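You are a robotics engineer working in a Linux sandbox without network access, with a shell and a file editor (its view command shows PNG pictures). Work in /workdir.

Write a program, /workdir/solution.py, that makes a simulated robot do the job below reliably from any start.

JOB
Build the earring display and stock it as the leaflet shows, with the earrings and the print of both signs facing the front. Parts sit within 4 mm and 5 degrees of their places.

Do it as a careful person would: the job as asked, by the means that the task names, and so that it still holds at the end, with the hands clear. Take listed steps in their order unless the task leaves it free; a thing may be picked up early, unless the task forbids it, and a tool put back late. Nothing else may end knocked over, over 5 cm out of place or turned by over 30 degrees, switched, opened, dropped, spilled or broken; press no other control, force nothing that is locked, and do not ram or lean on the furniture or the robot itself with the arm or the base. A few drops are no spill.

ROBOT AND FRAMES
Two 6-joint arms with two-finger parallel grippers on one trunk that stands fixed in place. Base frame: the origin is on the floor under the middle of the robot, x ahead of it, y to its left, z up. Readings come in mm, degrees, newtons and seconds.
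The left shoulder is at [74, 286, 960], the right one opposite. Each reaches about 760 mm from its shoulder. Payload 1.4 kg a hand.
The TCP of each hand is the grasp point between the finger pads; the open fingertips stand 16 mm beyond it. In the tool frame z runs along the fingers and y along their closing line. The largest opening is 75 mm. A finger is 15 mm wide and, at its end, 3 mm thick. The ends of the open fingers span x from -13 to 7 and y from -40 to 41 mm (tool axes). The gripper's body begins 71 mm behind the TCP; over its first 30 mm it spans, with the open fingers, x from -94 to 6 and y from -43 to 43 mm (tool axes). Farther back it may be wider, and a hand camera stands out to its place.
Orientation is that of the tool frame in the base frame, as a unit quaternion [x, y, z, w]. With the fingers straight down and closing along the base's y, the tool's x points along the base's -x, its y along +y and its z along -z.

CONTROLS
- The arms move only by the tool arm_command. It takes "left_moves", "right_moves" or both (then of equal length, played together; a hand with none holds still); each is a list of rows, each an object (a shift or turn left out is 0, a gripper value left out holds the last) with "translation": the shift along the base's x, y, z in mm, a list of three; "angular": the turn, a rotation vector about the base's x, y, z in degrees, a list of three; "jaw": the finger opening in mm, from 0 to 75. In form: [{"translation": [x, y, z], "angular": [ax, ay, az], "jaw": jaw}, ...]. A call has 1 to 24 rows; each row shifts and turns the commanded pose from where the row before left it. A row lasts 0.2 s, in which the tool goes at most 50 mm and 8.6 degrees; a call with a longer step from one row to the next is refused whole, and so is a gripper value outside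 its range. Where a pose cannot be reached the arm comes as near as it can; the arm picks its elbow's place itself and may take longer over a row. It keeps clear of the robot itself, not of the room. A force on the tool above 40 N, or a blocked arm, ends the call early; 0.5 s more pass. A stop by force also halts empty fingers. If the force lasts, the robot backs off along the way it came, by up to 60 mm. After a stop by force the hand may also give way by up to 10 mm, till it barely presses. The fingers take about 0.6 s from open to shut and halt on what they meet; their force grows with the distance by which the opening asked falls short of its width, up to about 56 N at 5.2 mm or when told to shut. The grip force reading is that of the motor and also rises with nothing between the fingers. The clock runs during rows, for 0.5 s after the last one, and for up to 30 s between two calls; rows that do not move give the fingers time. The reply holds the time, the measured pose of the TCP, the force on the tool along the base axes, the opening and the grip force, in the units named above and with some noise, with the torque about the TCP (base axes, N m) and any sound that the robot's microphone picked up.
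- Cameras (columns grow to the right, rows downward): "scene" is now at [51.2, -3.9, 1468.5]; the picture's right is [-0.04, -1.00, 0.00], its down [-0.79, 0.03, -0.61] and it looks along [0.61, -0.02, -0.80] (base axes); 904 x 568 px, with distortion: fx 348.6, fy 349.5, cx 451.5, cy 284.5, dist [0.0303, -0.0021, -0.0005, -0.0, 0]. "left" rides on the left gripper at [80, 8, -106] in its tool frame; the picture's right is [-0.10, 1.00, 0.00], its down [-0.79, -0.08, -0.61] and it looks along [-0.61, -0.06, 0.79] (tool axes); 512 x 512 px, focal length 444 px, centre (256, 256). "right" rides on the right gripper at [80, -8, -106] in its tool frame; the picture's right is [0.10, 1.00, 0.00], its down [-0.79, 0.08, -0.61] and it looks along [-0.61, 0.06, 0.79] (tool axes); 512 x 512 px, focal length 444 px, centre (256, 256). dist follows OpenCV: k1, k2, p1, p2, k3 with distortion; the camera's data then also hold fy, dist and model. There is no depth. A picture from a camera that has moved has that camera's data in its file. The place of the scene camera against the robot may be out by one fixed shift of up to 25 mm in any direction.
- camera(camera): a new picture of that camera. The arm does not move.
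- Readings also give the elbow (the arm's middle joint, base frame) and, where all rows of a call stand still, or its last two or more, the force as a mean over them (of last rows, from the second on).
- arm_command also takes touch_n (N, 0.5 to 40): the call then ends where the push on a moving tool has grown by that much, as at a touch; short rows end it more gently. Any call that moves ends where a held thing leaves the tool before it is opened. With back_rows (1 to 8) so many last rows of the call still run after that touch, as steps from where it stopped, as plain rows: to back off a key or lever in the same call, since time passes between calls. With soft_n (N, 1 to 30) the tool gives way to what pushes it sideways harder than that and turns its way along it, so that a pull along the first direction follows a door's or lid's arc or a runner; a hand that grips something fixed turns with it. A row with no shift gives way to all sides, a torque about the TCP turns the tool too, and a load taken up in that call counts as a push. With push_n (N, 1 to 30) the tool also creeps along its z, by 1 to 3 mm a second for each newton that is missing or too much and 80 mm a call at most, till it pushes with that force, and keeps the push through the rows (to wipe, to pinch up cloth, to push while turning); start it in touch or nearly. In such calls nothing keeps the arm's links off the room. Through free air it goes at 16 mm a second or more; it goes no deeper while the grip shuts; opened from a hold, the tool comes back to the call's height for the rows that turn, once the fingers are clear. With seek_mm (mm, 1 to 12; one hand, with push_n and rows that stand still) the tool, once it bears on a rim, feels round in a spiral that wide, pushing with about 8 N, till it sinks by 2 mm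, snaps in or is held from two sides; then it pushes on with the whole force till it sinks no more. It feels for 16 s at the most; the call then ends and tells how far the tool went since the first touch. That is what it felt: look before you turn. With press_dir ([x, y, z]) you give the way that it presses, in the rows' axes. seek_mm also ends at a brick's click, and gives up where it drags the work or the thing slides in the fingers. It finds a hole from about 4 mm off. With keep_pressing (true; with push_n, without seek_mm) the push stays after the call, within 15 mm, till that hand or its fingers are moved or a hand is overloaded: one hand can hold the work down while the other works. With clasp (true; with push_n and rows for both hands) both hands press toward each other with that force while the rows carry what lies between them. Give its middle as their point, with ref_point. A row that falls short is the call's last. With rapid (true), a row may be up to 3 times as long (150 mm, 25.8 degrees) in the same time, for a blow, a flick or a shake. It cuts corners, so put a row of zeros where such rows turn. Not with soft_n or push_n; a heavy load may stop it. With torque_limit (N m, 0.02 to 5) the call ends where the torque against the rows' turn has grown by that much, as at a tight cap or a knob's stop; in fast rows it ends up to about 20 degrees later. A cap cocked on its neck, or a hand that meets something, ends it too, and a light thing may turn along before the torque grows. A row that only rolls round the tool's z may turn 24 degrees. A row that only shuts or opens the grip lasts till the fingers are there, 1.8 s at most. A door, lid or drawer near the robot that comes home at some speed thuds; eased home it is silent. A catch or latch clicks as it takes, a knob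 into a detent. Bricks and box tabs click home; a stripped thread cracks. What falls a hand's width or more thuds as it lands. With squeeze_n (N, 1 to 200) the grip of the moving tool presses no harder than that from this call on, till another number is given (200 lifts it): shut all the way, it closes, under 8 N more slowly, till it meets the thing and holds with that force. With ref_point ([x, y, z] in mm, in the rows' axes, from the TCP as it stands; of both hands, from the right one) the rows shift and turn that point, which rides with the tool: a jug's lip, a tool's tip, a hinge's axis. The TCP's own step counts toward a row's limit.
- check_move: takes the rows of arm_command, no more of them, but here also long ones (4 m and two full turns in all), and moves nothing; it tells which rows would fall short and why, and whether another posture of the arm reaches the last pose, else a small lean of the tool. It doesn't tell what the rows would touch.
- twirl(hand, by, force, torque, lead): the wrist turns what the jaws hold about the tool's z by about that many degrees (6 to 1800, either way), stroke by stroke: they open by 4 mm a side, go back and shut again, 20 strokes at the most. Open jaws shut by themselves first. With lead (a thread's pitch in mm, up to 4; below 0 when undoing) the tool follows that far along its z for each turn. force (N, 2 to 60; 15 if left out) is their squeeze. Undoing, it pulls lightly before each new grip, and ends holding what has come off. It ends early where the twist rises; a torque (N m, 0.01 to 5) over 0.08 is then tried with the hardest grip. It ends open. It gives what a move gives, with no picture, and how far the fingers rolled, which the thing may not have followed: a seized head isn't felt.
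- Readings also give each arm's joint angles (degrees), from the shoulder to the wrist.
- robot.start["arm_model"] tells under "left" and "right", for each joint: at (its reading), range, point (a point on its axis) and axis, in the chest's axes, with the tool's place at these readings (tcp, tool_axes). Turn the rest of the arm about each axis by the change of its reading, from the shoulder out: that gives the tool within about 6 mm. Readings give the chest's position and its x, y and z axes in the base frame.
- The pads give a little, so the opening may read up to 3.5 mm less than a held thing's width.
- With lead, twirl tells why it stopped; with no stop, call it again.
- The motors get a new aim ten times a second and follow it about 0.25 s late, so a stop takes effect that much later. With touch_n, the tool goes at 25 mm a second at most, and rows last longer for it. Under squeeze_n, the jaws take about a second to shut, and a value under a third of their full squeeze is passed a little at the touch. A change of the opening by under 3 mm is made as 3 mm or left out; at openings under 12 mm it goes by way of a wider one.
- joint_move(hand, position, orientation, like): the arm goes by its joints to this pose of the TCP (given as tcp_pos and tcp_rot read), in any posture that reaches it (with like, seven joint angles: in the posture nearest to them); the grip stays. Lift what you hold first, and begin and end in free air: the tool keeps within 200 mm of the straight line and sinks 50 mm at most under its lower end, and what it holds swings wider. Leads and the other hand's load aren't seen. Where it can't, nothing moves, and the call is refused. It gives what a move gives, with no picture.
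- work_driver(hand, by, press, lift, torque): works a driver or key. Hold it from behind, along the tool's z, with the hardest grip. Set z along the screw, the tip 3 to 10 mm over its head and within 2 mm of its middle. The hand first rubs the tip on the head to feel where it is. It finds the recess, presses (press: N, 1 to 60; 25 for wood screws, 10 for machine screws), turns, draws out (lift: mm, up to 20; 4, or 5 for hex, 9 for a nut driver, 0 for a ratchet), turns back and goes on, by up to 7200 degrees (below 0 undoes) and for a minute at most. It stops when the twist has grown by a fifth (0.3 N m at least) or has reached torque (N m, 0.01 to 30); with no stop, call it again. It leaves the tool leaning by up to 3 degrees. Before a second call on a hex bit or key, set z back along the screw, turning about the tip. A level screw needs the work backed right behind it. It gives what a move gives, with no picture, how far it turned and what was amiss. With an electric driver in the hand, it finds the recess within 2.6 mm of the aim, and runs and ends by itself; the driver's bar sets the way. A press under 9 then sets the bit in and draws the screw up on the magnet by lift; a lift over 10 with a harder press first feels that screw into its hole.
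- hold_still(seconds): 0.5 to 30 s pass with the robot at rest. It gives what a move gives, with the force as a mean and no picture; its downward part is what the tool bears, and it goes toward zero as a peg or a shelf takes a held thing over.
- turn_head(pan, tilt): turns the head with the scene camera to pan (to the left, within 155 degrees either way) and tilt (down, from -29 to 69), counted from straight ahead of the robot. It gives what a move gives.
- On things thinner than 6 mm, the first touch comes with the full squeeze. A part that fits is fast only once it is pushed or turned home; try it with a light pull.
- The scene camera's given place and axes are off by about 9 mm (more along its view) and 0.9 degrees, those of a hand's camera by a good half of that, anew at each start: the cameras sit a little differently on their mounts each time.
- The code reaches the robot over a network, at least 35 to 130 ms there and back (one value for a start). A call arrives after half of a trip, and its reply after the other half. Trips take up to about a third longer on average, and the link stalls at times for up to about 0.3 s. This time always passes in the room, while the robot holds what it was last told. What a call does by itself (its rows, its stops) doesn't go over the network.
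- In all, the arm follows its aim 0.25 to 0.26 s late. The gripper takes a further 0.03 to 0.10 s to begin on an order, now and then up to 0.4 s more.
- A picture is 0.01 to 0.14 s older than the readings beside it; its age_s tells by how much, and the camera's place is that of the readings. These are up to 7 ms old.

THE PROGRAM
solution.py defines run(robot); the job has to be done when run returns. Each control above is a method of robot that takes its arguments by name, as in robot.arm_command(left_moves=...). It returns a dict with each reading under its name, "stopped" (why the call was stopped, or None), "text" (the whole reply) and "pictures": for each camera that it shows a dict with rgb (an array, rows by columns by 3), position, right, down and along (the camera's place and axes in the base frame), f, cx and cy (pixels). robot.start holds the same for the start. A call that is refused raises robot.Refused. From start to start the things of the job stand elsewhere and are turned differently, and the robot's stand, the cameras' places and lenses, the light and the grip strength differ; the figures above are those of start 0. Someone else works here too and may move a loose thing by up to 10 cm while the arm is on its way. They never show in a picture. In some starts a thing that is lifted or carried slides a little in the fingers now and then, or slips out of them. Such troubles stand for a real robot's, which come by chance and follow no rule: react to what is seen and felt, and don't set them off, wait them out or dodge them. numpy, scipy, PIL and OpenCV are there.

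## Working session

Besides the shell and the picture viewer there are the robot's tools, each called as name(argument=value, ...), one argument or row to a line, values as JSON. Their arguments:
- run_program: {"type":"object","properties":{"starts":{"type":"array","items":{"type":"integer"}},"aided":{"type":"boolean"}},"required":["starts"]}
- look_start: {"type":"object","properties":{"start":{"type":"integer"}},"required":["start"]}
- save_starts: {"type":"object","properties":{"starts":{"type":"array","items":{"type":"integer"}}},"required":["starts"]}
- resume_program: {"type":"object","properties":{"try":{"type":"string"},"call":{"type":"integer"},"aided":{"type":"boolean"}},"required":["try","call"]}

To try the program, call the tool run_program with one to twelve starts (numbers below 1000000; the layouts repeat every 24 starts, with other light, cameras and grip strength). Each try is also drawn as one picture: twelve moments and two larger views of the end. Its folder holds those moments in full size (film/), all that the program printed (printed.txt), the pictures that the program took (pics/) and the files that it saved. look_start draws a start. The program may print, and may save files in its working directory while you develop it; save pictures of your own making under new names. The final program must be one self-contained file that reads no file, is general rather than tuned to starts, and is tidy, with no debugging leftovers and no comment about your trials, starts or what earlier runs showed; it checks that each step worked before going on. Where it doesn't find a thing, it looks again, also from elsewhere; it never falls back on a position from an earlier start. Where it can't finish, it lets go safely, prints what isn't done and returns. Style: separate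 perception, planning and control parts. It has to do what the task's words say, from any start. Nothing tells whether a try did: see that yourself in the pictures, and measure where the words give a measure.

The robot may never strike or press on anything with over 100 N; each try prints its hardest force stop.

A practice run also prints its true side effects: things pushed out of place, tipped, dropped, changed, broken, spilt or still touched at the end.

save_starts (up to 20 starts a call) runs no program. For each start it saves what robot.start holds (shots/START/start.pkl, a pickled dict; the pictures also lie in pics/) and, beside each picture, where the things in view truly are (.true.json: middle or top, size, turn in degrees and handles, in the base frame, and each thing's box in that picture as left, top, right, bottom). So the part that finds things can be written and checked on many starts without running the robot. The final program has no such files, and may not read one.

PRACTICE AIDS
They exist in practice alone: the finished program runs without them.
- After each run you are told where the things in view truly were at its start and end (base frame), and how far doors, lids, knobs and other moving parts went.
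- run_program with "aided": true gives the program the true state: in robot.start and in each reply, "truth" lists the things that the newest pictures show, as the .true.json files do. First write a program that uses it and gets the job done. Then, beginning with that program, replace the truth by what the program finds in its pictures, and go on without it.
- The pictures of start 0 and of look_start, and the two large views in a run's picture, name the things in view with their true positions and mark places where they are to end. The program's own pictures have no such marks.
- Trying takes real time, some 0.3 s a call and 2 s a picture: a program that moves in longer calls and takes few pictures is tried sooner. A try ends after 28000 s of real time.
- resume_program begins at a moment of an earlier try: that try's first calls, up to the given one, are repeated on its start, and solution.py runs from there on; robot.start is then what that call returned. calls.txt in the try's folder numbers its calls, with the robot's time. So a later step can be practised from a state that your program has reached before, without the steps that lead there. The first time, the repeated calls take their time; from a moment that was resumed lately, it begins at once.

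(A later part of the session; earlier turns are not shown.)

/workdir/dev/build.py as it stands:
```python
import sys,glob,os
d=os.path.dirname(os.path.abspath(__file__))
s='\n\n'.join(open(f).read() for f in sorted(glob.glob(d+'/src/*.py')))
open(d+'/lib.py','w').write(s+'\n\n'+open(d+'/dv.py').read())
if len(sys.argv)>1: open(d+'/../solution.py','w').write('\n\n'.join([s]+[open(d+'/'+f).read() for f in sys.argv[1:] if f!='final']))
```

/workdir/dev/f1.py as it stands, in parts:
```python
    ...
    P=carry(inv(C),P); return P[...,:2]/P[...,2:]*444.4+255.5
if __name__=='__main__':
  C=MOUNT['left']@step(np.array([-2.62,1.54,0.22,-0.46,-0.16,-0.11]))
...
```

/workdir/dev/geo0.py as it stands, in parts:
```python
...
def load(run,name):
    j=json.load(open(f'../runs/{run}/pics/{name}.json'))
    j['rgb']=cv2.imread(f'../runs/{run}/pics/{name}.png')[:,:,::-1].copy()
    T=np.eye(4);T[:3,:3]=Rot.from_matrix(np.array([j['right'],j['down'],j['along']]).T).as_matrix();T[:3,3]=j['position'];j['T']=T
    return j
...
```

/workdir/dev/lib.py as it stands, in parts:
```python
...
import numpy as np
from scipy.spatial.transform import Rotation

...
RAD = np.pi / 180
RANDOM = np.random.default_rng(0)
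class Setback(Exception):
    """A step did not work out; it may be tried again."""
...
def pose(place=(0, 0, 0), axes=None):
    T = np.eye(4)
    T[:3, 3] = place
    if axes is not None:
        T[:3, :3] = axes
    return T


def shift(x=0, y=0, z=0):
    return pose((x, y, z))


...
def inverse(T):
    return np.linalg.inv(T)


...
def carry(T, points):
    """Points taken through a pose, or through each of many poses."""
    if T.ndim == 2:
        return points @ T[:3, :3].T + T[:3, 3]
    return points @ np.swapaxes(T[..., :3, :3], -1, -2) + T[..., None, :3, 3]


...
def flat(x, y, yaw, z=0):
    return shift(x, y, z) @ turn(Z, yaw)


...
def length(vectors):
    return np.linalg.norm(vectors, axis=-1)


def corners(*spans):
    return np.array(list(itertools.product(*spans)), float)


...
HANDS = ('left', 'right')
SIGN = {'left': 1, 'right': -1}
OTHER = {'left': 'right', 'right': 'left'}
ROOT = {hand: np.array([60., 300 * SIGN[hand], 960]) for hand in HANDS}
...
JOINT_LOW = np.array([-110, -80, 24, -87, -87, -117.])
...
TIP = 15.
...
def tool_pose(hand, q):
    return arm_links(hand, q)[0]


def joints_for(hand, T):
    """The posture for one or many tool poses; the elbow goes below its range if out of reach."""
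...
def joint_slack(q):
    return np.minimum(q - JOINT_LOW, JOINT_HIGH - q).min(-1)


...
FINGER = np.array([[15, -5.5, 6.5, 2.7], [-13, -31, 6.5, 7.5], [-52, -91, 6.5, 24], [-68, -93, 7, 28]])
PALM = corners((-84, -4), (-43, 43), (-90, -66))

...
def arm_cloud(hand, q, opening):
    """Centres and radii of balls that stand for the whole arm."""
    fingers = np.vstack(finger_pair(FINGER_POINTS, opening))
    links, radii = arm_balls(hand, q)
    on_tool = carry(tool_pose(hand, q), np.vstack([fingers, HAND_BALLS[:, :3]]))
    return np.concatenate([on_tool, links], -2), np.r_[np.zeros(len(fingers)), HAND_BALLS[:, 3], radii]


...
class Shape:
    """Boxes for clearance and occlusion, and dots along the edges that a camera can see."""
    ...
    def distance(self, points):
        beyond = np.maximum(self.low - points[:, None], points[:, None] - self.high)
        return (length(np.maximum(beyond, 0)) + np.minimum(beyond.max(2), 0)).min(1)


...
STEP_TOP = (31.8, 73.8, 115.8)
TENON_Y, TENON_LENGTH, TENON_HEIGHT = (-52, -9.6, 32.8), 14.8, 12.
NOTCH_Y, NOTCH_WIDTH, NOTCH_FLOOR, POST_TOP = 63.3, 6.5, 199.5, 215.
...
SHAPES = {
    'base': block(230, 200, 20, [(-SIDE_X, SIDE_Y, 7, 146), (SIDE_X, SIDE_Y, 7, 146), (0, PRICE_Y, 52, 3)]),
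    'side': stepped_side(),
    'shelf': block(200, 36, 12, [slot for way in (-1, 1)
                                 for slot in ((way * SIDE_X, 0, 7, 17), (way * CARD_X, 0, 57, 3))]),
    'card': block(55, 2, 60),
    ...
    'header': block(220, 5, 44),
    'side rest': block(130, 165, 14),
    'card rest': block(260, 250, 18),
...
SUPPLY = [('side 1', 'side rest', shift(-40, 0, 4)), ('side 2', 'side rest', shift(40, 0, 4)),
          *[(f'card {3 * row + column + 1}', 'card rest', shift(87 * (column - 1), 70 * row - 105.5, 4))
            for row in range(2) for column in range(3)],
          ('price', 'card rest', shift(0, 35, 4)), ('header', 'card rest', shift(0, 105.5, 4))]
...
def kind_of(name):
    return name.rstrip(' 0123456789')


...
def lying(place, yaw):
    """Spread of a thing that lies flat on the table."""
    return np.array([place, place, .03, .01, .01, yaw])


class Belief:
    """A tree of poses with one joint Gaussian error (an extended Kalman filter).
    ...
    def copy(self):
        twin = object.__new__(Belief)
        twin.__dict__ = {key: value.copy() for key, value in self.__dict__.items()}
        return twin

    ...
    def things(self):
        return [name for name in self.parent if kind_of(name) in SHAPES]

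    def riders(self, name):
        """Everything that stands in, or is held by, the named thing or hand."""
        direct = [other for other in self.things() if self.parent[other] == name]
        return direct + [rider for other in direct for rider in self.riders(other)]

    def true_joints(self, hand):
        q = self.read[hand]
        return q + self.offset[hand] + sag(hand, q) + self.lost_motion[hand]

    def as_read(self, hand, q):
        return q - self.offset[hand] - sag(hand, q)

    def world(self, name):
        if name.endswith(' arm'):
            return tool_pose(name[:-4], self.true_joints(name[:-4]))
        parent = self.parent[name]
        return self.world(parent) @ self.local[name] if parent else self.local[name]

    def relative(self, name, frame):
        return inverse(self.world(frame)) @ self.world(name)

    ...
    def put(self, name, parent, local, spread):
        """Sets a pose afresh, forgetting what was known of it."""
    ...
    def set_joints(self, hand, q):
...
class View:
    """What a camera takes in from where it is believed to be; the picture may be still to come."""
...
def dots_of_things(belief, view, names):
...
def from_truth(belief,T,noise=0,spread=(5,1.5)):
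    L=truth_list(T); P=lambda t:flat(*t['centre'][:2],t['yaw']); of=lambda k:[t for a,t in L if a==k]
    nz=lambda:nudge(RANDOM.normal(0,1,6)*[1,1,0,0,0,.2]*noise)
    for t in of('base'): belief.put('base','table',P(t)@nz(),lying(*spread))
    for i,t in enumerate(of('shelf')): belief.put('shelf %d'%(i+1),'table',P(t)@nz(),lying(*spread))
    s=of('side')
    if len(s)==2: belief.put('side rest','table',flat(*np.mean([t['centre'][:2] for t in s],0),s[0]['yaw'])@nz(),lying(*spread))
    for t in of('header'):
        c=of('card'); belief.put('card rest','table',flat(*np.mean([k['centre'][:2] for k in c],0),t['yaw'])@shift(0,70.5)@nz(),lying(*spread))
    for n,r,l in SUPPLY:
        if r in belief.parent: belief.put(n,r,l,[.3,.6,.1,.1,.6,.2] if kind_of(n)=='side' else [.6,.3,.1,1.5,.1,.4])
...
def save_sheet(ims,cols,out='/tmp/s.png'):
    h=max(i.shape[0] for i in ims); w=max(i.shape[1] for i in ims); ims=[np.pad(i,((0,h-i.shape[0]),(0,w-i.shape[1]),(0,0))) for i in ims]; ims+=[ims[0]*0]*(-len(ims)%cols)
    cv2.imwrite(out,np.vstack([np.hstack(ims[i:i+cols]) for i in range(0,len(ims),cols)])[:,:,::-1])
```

View /tmp/s.png

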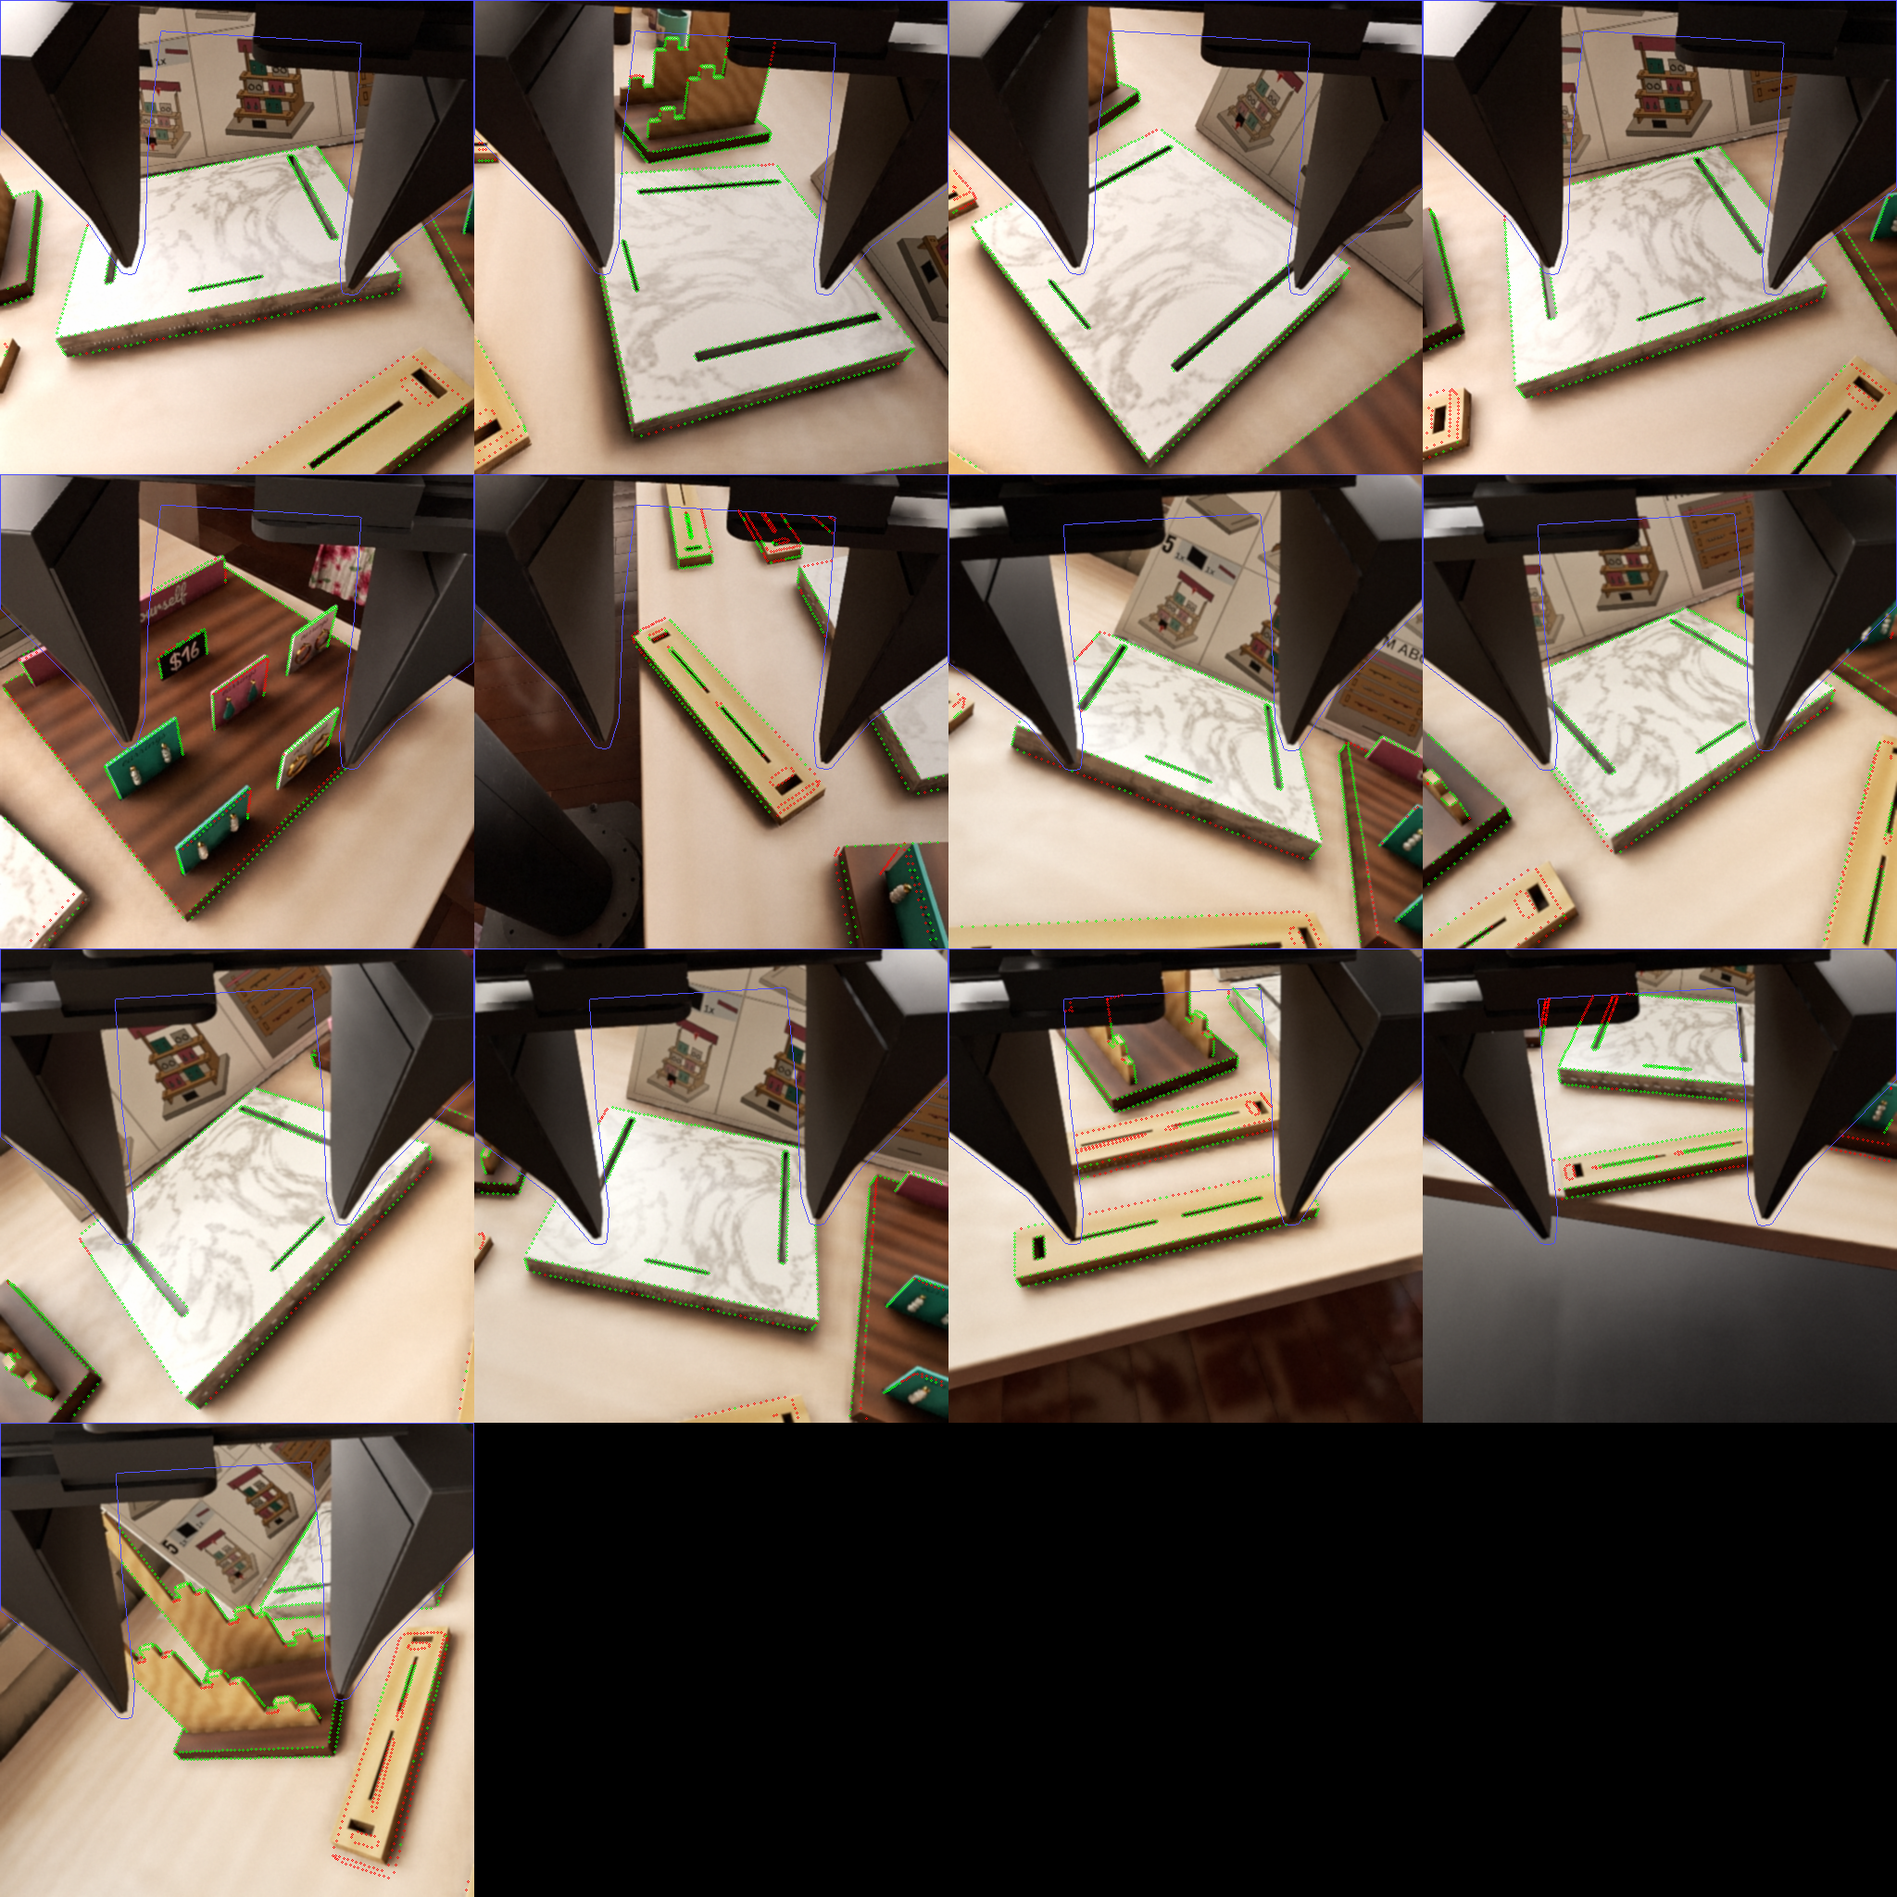

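```bash
cd /workdir/dev/src
python3 - <<'E'
s=open('b_models.py').read()
s=s.replace("PALM = corners((-84, -4), (-43, 43), (-90, -66))","PALM = corners((-84, 3), (-43, 43), (-90, -55))")
open('b_models.py','w').write(s)
E
cat > f_planning.py <<'E'
# ======================================================================================
# Planning: clearance, routes, viewpoints and grips
# ======================================================================================

FAR = 45.
ROBOT_BODY = Shape([((-300, -450, 0), (150, 450, 895)), ((-100, -60, 0), (90, 60, 1600))], [])


def surroundings(belief):
    """Keep-out boxes around the patch of table that the job's things take up."""
    points = np.vstack([carry(belief.world(name), corners(*SHAPES[kind_of(name)].bounds.T)) for name in belief.things()])
    (_, right, _), (back, left, _) = points.min(0), points.max(0)
    top = belief.world('table')[2, 3]
    return Shape([((back + 25, -2000, 0), (2000, 2000, 2000)), ((290, -2000, 0), (2000, right - 105, 1300)),
                  ((330, left + 45, 0), (2000, 2000, top + 90))], [])


class Space:
    """Everything that one arm, and what it holds, could run into."""

    def __init__(self, belief, hand, fence, ignore=(), alone=False):
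        self.belief, self.hand = belief, hand
        held = belief.riders(hand)
        self.load = np.vstack([np.zeros((0, 3))] + [carry(belief.relative(name, hand), SHAPES[kind_of(name)].points[::3])
                                                    for name in held if name not in ignore])
        self.solids = [(SHAPES[kind_of(name)], inverse(belief.world(name)))
                       for name in belief.things() if name not in held and name not in ignore]
        self.solids += [(fence, np.eye(4)), (ROBOT_BODY, np.eye(4))]
        self.top = belief.world('table')[2, 3]
        self.balls, self.radii = np.zeros((0, 3)), np.zeros(0)
        if not alone:
            self.avoid_other_arm(belief.true_joints(OTHER[hand]))

    def avoid_other_arm(self, q):
        other = OTHER[self.hand]
        balls, radii = arm_cloud(other, q, self.belief.opening[other])
        keep = (radii > 0) | (np.arange(len(radii)) % 7 == 0)
        self.balls, self.radii = np.vstack([self.balls, balls[keep]]), np.r_[self.radii, radii[keep] + 14]

    def clearance(self, postures, opening):
        """The least distance to anything, up to FAR, for each posture."""
        points, radii = arm_cloud(self.hand, postures, opening)
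        points = np.concatenate([points, carry(tool_pose(self.hand, postures), self.load)], 1)
        radii = np.r_[radii, np.zeros(len(self.load))]
        every, every_radius = points.reshape(-1, 3), np.tile(radii, len(postures))
        room = np.minimum(every[:, 2] - self.top - every_radius + 4 * (every_radius == 0), FAR)
        for shape, to_shape in self.solids:
            local = carry(to_shape, every)
            near = (np.abs(local - shape.middle) - shape.size / 2).max(1) - every_radius < room
            if shape.bounds[0, 0] < -200:
                near &= np.tile(np.arange(len(radii)) < len(radii) - len(self.load) - 4, len(postures))
            room[near] = np.minimum(room[near], shape.distance(local[near]) - every_radius[near])
        room = room.reshape(len(postures), -1).min(1)
        if len(self.balls):
            keep = (radii > 0) | (np.arange(len(radii)) % 5 == 0)
            apart = cdist(points[:, keep].reshape(-1, 3), self.balls) - self.radii
            room = np.minimum(room, (apart.min(1).reshape(len(postures), -1) - radii[keep]).min(1))
        return room

    def slack(self, postures):
        return joint_slack(self.belief.as_read(self.hand, postures))


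JOINT_COST = np.array([8, 8, 7, 4, 3, 2.])


def travel(q0, q1):
    """Roughly how far the hand goes between two postures."""
    return length((q1 - q0) * JOINT_COST)


def route(space, start, goal, opening):
    """Postures to go through, by straight moves of the joints, from start to goal."""
    ends = np.array([start, goal])
    end_room, end_places = space.clearance(ends, opening), tool_pose(space.hand, ends)[:, :3, 3]
    for margin in (28, 18, 9):
        def free(a, b):
            postures = np.linspace(a, b, int(travel(a, b) / 14) + 2)
            away = cdist(tool_pose(space.hand, postures)[:, :3, 3], end_places)
            needed = np.minimum(margin, (end_room - 2 + .25 * (away - 8).clip(0)).min(1))
            return all((space.clearance(postures[k::4], opening) > needed[k::4]).all() for k in range(min(4, len(postures))))

        path = [start, goal] if free(start, goal) else detour(space, start, goal, free)
        if path:
            k = 0
            while k < len(path) - 2:
                if free(path[k], path[k + 2]):
                    del path[k + 1]
                else:
                    k += 1
            return path[1:]
    raise Setback(f'no free way for the {space.hand} arm')


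def detour(space, start, goal, free):
    """Grows a tree of free moves from each end, mostly upward and back, until the two meet."""
    trees = [[start]], [[goal]]
    for attempt in range(120):
        tree, other_tree = trees[attempt % 2], trees[1 - attempt % 2]
        branch = tree[0 if attempt < 16 else RANDOM.integers(len(tree))]
        lift = pose(RANDOM.normal((-25, 0, 55), 10 + min(attempt, 45)))
        q = joints_for(space.hand, lift @ tool_pose(space.hand, branch[-1]))
        q[3:] += RANDOM.normal(0, min(attempt / 2, 18), 3)
        q[2] = max(q[2], JOINT_LOW[2] + 6)
        if space.slack(q) < 1 or not free(branch[-1], q):
            continue
        tree.append(branch + [q])
        for other in sorted(other_tree, key=lambda path: travel(path[-1], q))[:2] + other_tree[-1:]:
            if free(q, other[-1]):
                path = tree[-1] + other[::-1]
                return path[::-1] if attempt % 2 else path
    return None


def viewpoints(space, target, opening, near=170, far=380):
    """Free postures from which the hand's camera has the target in the open part of its picture."""
    count = 6000
    heading, down = RANDOM.uniform(-130, 130, count), RANDOM.uniform(8, 80, count)
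    angles = np.c_[heading, down + 90, RANDOM.normal(90, 22, count)]
    aside = np.c_[RANDOM.normal(8, 6, count), RANDOM.normal(0, 6, count)]
    sight = Rotation.from_euler('ZYZ', angles, degrees=True)
    cameras = np.tile(np.eye(4), (count, 1, 1))
    cameras[:, :3, :3] = (sight * Rotation.from_euler('XY', -aside, degrees=True)).as_matrix()
    cameras[:, :3, 3] = target - sight.apply(Z) * RANDOM.uniform(near, far, (count, 1))
    postures = joints_for(space.hand, cameras @ inverse(space.belief.local[f'{space.hand} camera']))
    postures = postures[(space.slack(postures) > 5) & (np.abs(postures[:, 4]) < 70)][:260]
    return postures[space.clearance(postures, opening) > 24] if len(postures) else postures


def doubt_after(belief, hand, q, names, concern):
    """The doubt that would remain about the concern after a picture from this posture."""
    belief = belief.copy()
    belief.set_joints(hand, belief.as_read(hand, q))
    spots, rows = dots_of_things(belief, View(belief, hand), names), concern(belief)
    information = spots.by_state.T * (.35 * spots.weight) @ spots.by_state
    cov = np.linalg.solve(np.eye(len(information)) + belief.cov @ information, belief.cov)
    return np.sqrt(np.trace(rows @ cov @ rows.T)) * (1 + 40 / (10 + len(spots.weight)))


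def ranked_views(space, target, names, concern, **distances):
    """Postures for a look at the named things, the most telling first."""
    belief, hand = space.belief, space.hand
    postures = viewpoints(space, target, belief.opening[hand], **distances)[:60]
    here = belief.true_joints(hand)
    return sorted(postures, key=lambda q: doubt_after(belief, hand, q, names, concern) * (1 + travel(here, q) / 5000))


def pinch(point, tilt, across, flip):
    """Tool pose that pinches a plate along 'across', leaning in its plane, with the lowest fingertip corner at point."""
    along = np.cross(across, Z)
    z = np.sin(tilt * RAD) * along - np.cos(tilt * RAD) * Z
    y = flip * across
    return pose(point - TIP * z + 6 * abs(np.sin(tilt * RAD)) * Z, np.c_[np.cross(y, z), y, z])


def grips_for(kind):
    """Tool poses in the part's own axes, each with a cost, and the thickness between the fingers."""
    shape = SHAPES[kind]
    if kind == 'side':
        grips = [(pinch(np.array([0, y, z]), -tilt, X, 1), np.hypot(y - 28, z - 55) / 25 + abs(tilt - 40) / 25)
                 for tilt in (20, 30, 40, 50, 60, 70) for y, z in ((35, 75), (25, 55), (10, 52), (-5, 48), (-12, 36))]
        return grips, shape.size[0]
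    bite, offsets, reach = {'card': (14, (0, -8, 8), 8), 'price': (14, (0, -8, 8), 8),
                            'header': (20, (0, -20, 20, -40, 40, -60, 60), 25),
                            'shelf': (10, (0, -15, 15, -30, 30, -45, 45), 20)}[kind]
    grips = [(pinch(np.array([x, 0, shape.size[2] - bite]), tilt, Y, flip), abs(x) / reach + abs(tilt) / 15)
             for x in offsets for tilt in range(-48, 49, 8) for flip in (1, -1)]
    return grips, shape.size[1]
E
sed -i 's/^from scipy.spatial.transform import Rotation/from scipy.spatial.distance import cdist\nfrom scipy.spatial.transform import Rotation/' a_geometry.py
cd ..; python3 build.py; cat > p1.py <<'E'
from lib import *
# feasibility of placing each part for display poses
def blank():
    B=Belief()
    for h in HANDS: B.read[h]=np.array([0,0,90,60,0,0.]); B.opening[h]=75
    return B
fence=Shape([((1500,0,0),(1600,10,10))],[])
seats=[('side 1','base',shift(85,17,6)),('side 2','base',shift(-85,17,6))]+[('shelf %d'%(k+1),'base',shift(0,17+TENON_Y[k],6+STEP_TOP[k])) for k in range(3)]
seats+=[('card %d'%(2*k+j+1),'shelf %d'%(k+1),shift(37*(2*j-1),0,3)) for k in range(3) for j in range(2)]+[('price','base',shift(0,-80,8)),('header','base',shift(0,17+NOTCH_Y,6+NOTCH_FLOOR))]
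def test(x,y,yaw,hands):
    B=blank(); B.put('base','table',flat(x,y,yaw),np.zeros(6)); out=[]
    for n,p,l in seats:
        k=kind_of(n); G,th=grips_for(k); S=B.world(p)@l; GG=np.array([g for g,c in G]); cost=np.array([c for g,c in G])
        for h in hands[k]:
            sp=Space(B,h,fence,alone=True); ok=np.ones(len(G),bool); room=np.full(len(G),99.)
            for up in (0,30):
                q=joints_for(h,shift(z=up)@S@GG); ok&=sp.slack(q)>3
                if ok.any(): room[ok]=np.minimum(room[ok],sp.clearance(q[ok],th+8))
            ok&=room>5
            if ok.any():
                i=np.flatnonzero(ok)[cost[ok].argmin()]; g=GG[i]
                out.append('%s%s:%d(%.0f,%+.0f%s)'%(n[0]+n[-1],h[0].upper(),ok.sum(),carry(g,TIP*Z)[0],np.degrees(np.arctan2(g[1 if k=='side' else 0,2],-g[2,2])),'' if k=='side' else 'rl'[int(g[0,0]<0)]))
            else: out.append('%s%s:--'%(n[0]+n[-1],h[0].upper()))
        B.put(n,p,l,np.zeros(6))
    print(x,y,yaw,' '.join(out))
H=dict(side=['left'],shelf=HANDS,card=['right'],price=['right'],header=['right'])
for x,y,yaw in [(400,-80,-90),(440,0,-90),(440,90,-90),(485,0,-90),(485,50,-90),(485,50,-100),(485,50,-110),(485,-40,-90),(520,0,-90),(520,0,-105)]: test(x,y,yaw,H)
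E
time python3 p1.py
```

```text
400 -80 -90 s1L:-- s2L:-- s1L:36(0,+8l) s1R:36(0,+0r) s2L:29(0,+16l) s2R:31(0,-8r) s3L:12(0,+32l) s3R:25(0,-16r) c1R:27(0,+0r) c2R:45(0,+0r) c3R:24(0,+0r) c4R:44(0,+0l) c5R:15(0,-16l) c6R:12(0,-8r) peR:25(0,+0r) hrR:37(0,-24l)
440 0 -90 s1L:-- s2L:-- s1L:39(0,+0l) s1R:39(0,+0r) s2L:32(0,+8l) s2R:32(0,-8r) s3L:15(0,+24l) s3R:15(0,-24r) c1R:18(0,-8r) c2R:29(0,+0r) c3R:13(0,-24r) c4R:28(0,-8r) c5R:5(0,-40r) c6R:4(0,-32r) peR:22(0,+0r) hrR:6(0,-40l)
440 90 -90 s1L:-- s2L:-- s1L:33(0,+8l) s1R:30(0,-16r) s2L:32(0,+0r) s2R:19(0,-24r) s3L:25(0,+16l) s3R:4(0,-40r) c1R:12(0,-24r) c2R:18(0,-8r) c3R:6(0,-40r) c4R:12(0,-24r) c5R:1(8,-48r) c6R:1(-8,-40r) peR:16(0,-8r) hrR:--
485 0 -90 s1L:-- s2L:-- s1L:37(0,+0l) s1R:37(0,+0r) s2L:23(0,+24l) s2R:23(0,-24r) s3L:4(0,+40l) s3R:4(0,-40r) c1R:15(0,-16r) c2R:31(0,+0r) c3R:9(0,-32r) c4R:27(0,-16l) c5R:-- c6R:-- peR:21(0,+0r) hrR:--
485 50 -90 s1L:-- s2L:-- s1L:33(0,+8l) s1R:29(0,-16r) s2L:30(0,+8l) s2R:16(0,-32r) s3L:8(0,+32l) s3R:2(0,-48r) c1R:11(0,-24r) c2R:17(0,-8r) c3R:6(0,-40r) c4R:10(0,-32r) c5R:-- c6R:-- peR:16(0,-8r) hrR:--
485 50 -100 s1L:-- s2L:-- s1L:40(0,+0r) s1R:28(0,-16r) s2L:37(0,+0r) s2R:18(0,-24r) s3L:1(15,+48l) s3R:5(0,-40r) c1R:11(0,-24r) c2R:17(0,-8r) c3R:6(0,-40r) c4R:12(0,-24r) c5R:1(8,-48r) c6R:1(-8,-40r) peR:15(0,-8r) hrR:--
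485 50 -110 s1L:-- s2L:-- s1L:45(0,+0r) s1R:27(0,-16r) s2L:36(0,+0r) s2R:20(0,-24r) s3L:-- s3R:8(0,-32r) c1R:11(0,-24r) c2R:17(0,-8r) c3R:7(0,-40r) c4R:12(0,-24r) c5R:3(0,-48r) c6R:3(0,-32r) peR:13(0,-16r) hrR:4(20,-48r)
485 -40 -90 s1L:-- s2L:-- s1L:31(0,+16l) s1R:37(0,+0r) s2L:17(0,+32l) s2R:30(0,-8r) s3L:2(0,+48l) s3R:7(0,-40r) c1R:18(0,-8r) c2R:40(0,+0r) c3R:14(0,-24r) c4R:33(0,+0l) c5R:3(0,-48r) c6R:1(-8,-40r) peR:24(0,+0r) hrR:--
520 0 -90 s1L:-- s2L:-- s1L:28(0,+16l) s1R:28(0,-16r) s2L:12(0,+32l) s2R:12(0,-32r) s3L:-- s3R:-- c1R:12(0,-24r) c2R:30(0,-8r) c3R:3(0,-48r) c4R:21(0,-16l) c5R:-- c6R:-- peR:18(0,+0r) hrR:--
520 0 -105 s1L:-- s2L:-- s1L:35(0,+0r) s1R:28(0,-16r) s2L:-- s2R:18(0,-24r) s3L:-- s3R:5(0,-40r) c1R:11(0,-24r) c2R:17(0,-8r) c3R:6(0,-40r) c4R:12(0,-24r) c5R:1(8,-48r) c6R:1(-8,-40r) peR:15(0,-8r) hrR:--
real	0m2.957s
user	0m3.001s
sys	0m0.152s
```

```bash
cd /workdir/dev; sed -i 's/-tilt, X, 1), np.hypot/-tilt, X, -1), np.hypot/' src/f_planning.py; python3 build.py; cat > lay.py <<'E'
from lib import *
LAY=pickle.load(open('layouts.pkl','rb'))
def belief_of(s):
    B=Belief()
    for h in HANDS: B.read[h]=np.array([20*SIGN[h],-10,100,70,0,0.]); B.opening[h]=75
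    T=LAY[s]; from_truth(B,T)
    if 'side rest' not in B.parent:
        B.put('side rest','table',flat(740,270,-90),lying(1,1))
        for n,r,l in SUPPLY[:2]: B.put(n,r,l,np.zeros(6))
    fan=[t['centre'] for t in T if 'fan van' in t['name']]; fan=fan[0] if fan else {8:(537,-616),13:(437,-766),18:(437,-666),21:(487,-716),1:(537,-716),3:(537,-716)}[s]
    return B,fan[0]-157,fan[1]+216
def top(B,edge,right,k=.42,extra=()):
    im=np.full((int(720*k),int(1000*k),3),255,np.uint8); px=lambda P:np.c_[(right+1000-P[:,1]-20)*k,(edge+620-P[:,0])*k].astype(np.int32)
    cv2.polylines(im,[px(np.array([[edge,right+1100],[edge,right],[1100,right]]))],False,(0,0,0),1)
    for h in HANDS: cv2.circle(im,tuple(px(ROOT[h][None])[0].tolist()),int(531*k),(200,200,255),1)
    for n,T,c in [(n,B.world(n),(0,120,0)) for n in B.things()]+list(extra):
        s=SHAPES[kind_of(n)]; P=carry(T,corners(*s.bounds.T[:2],(0,))[[0,1,3,2]]); cv2.polylines(im,[px(P)],True,c,1)
        if n=='base': cv2.polylines(im,[px(carry(T,np.array([[-26,-80,0],[26,-80,0.]])))],False,c,2)
    return im
if __name__=='__main__':
    ims=[]
    for s in range(24):
        B,e,r=belief_of(s); im=top(B,e,r); cv2.putText(im,str(s),(5,20),0,.6,(255,0,0),2); ims.append(im)
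    save_sheet(ims,4)
E
python3 lay.py
```

```text
(no output)
```

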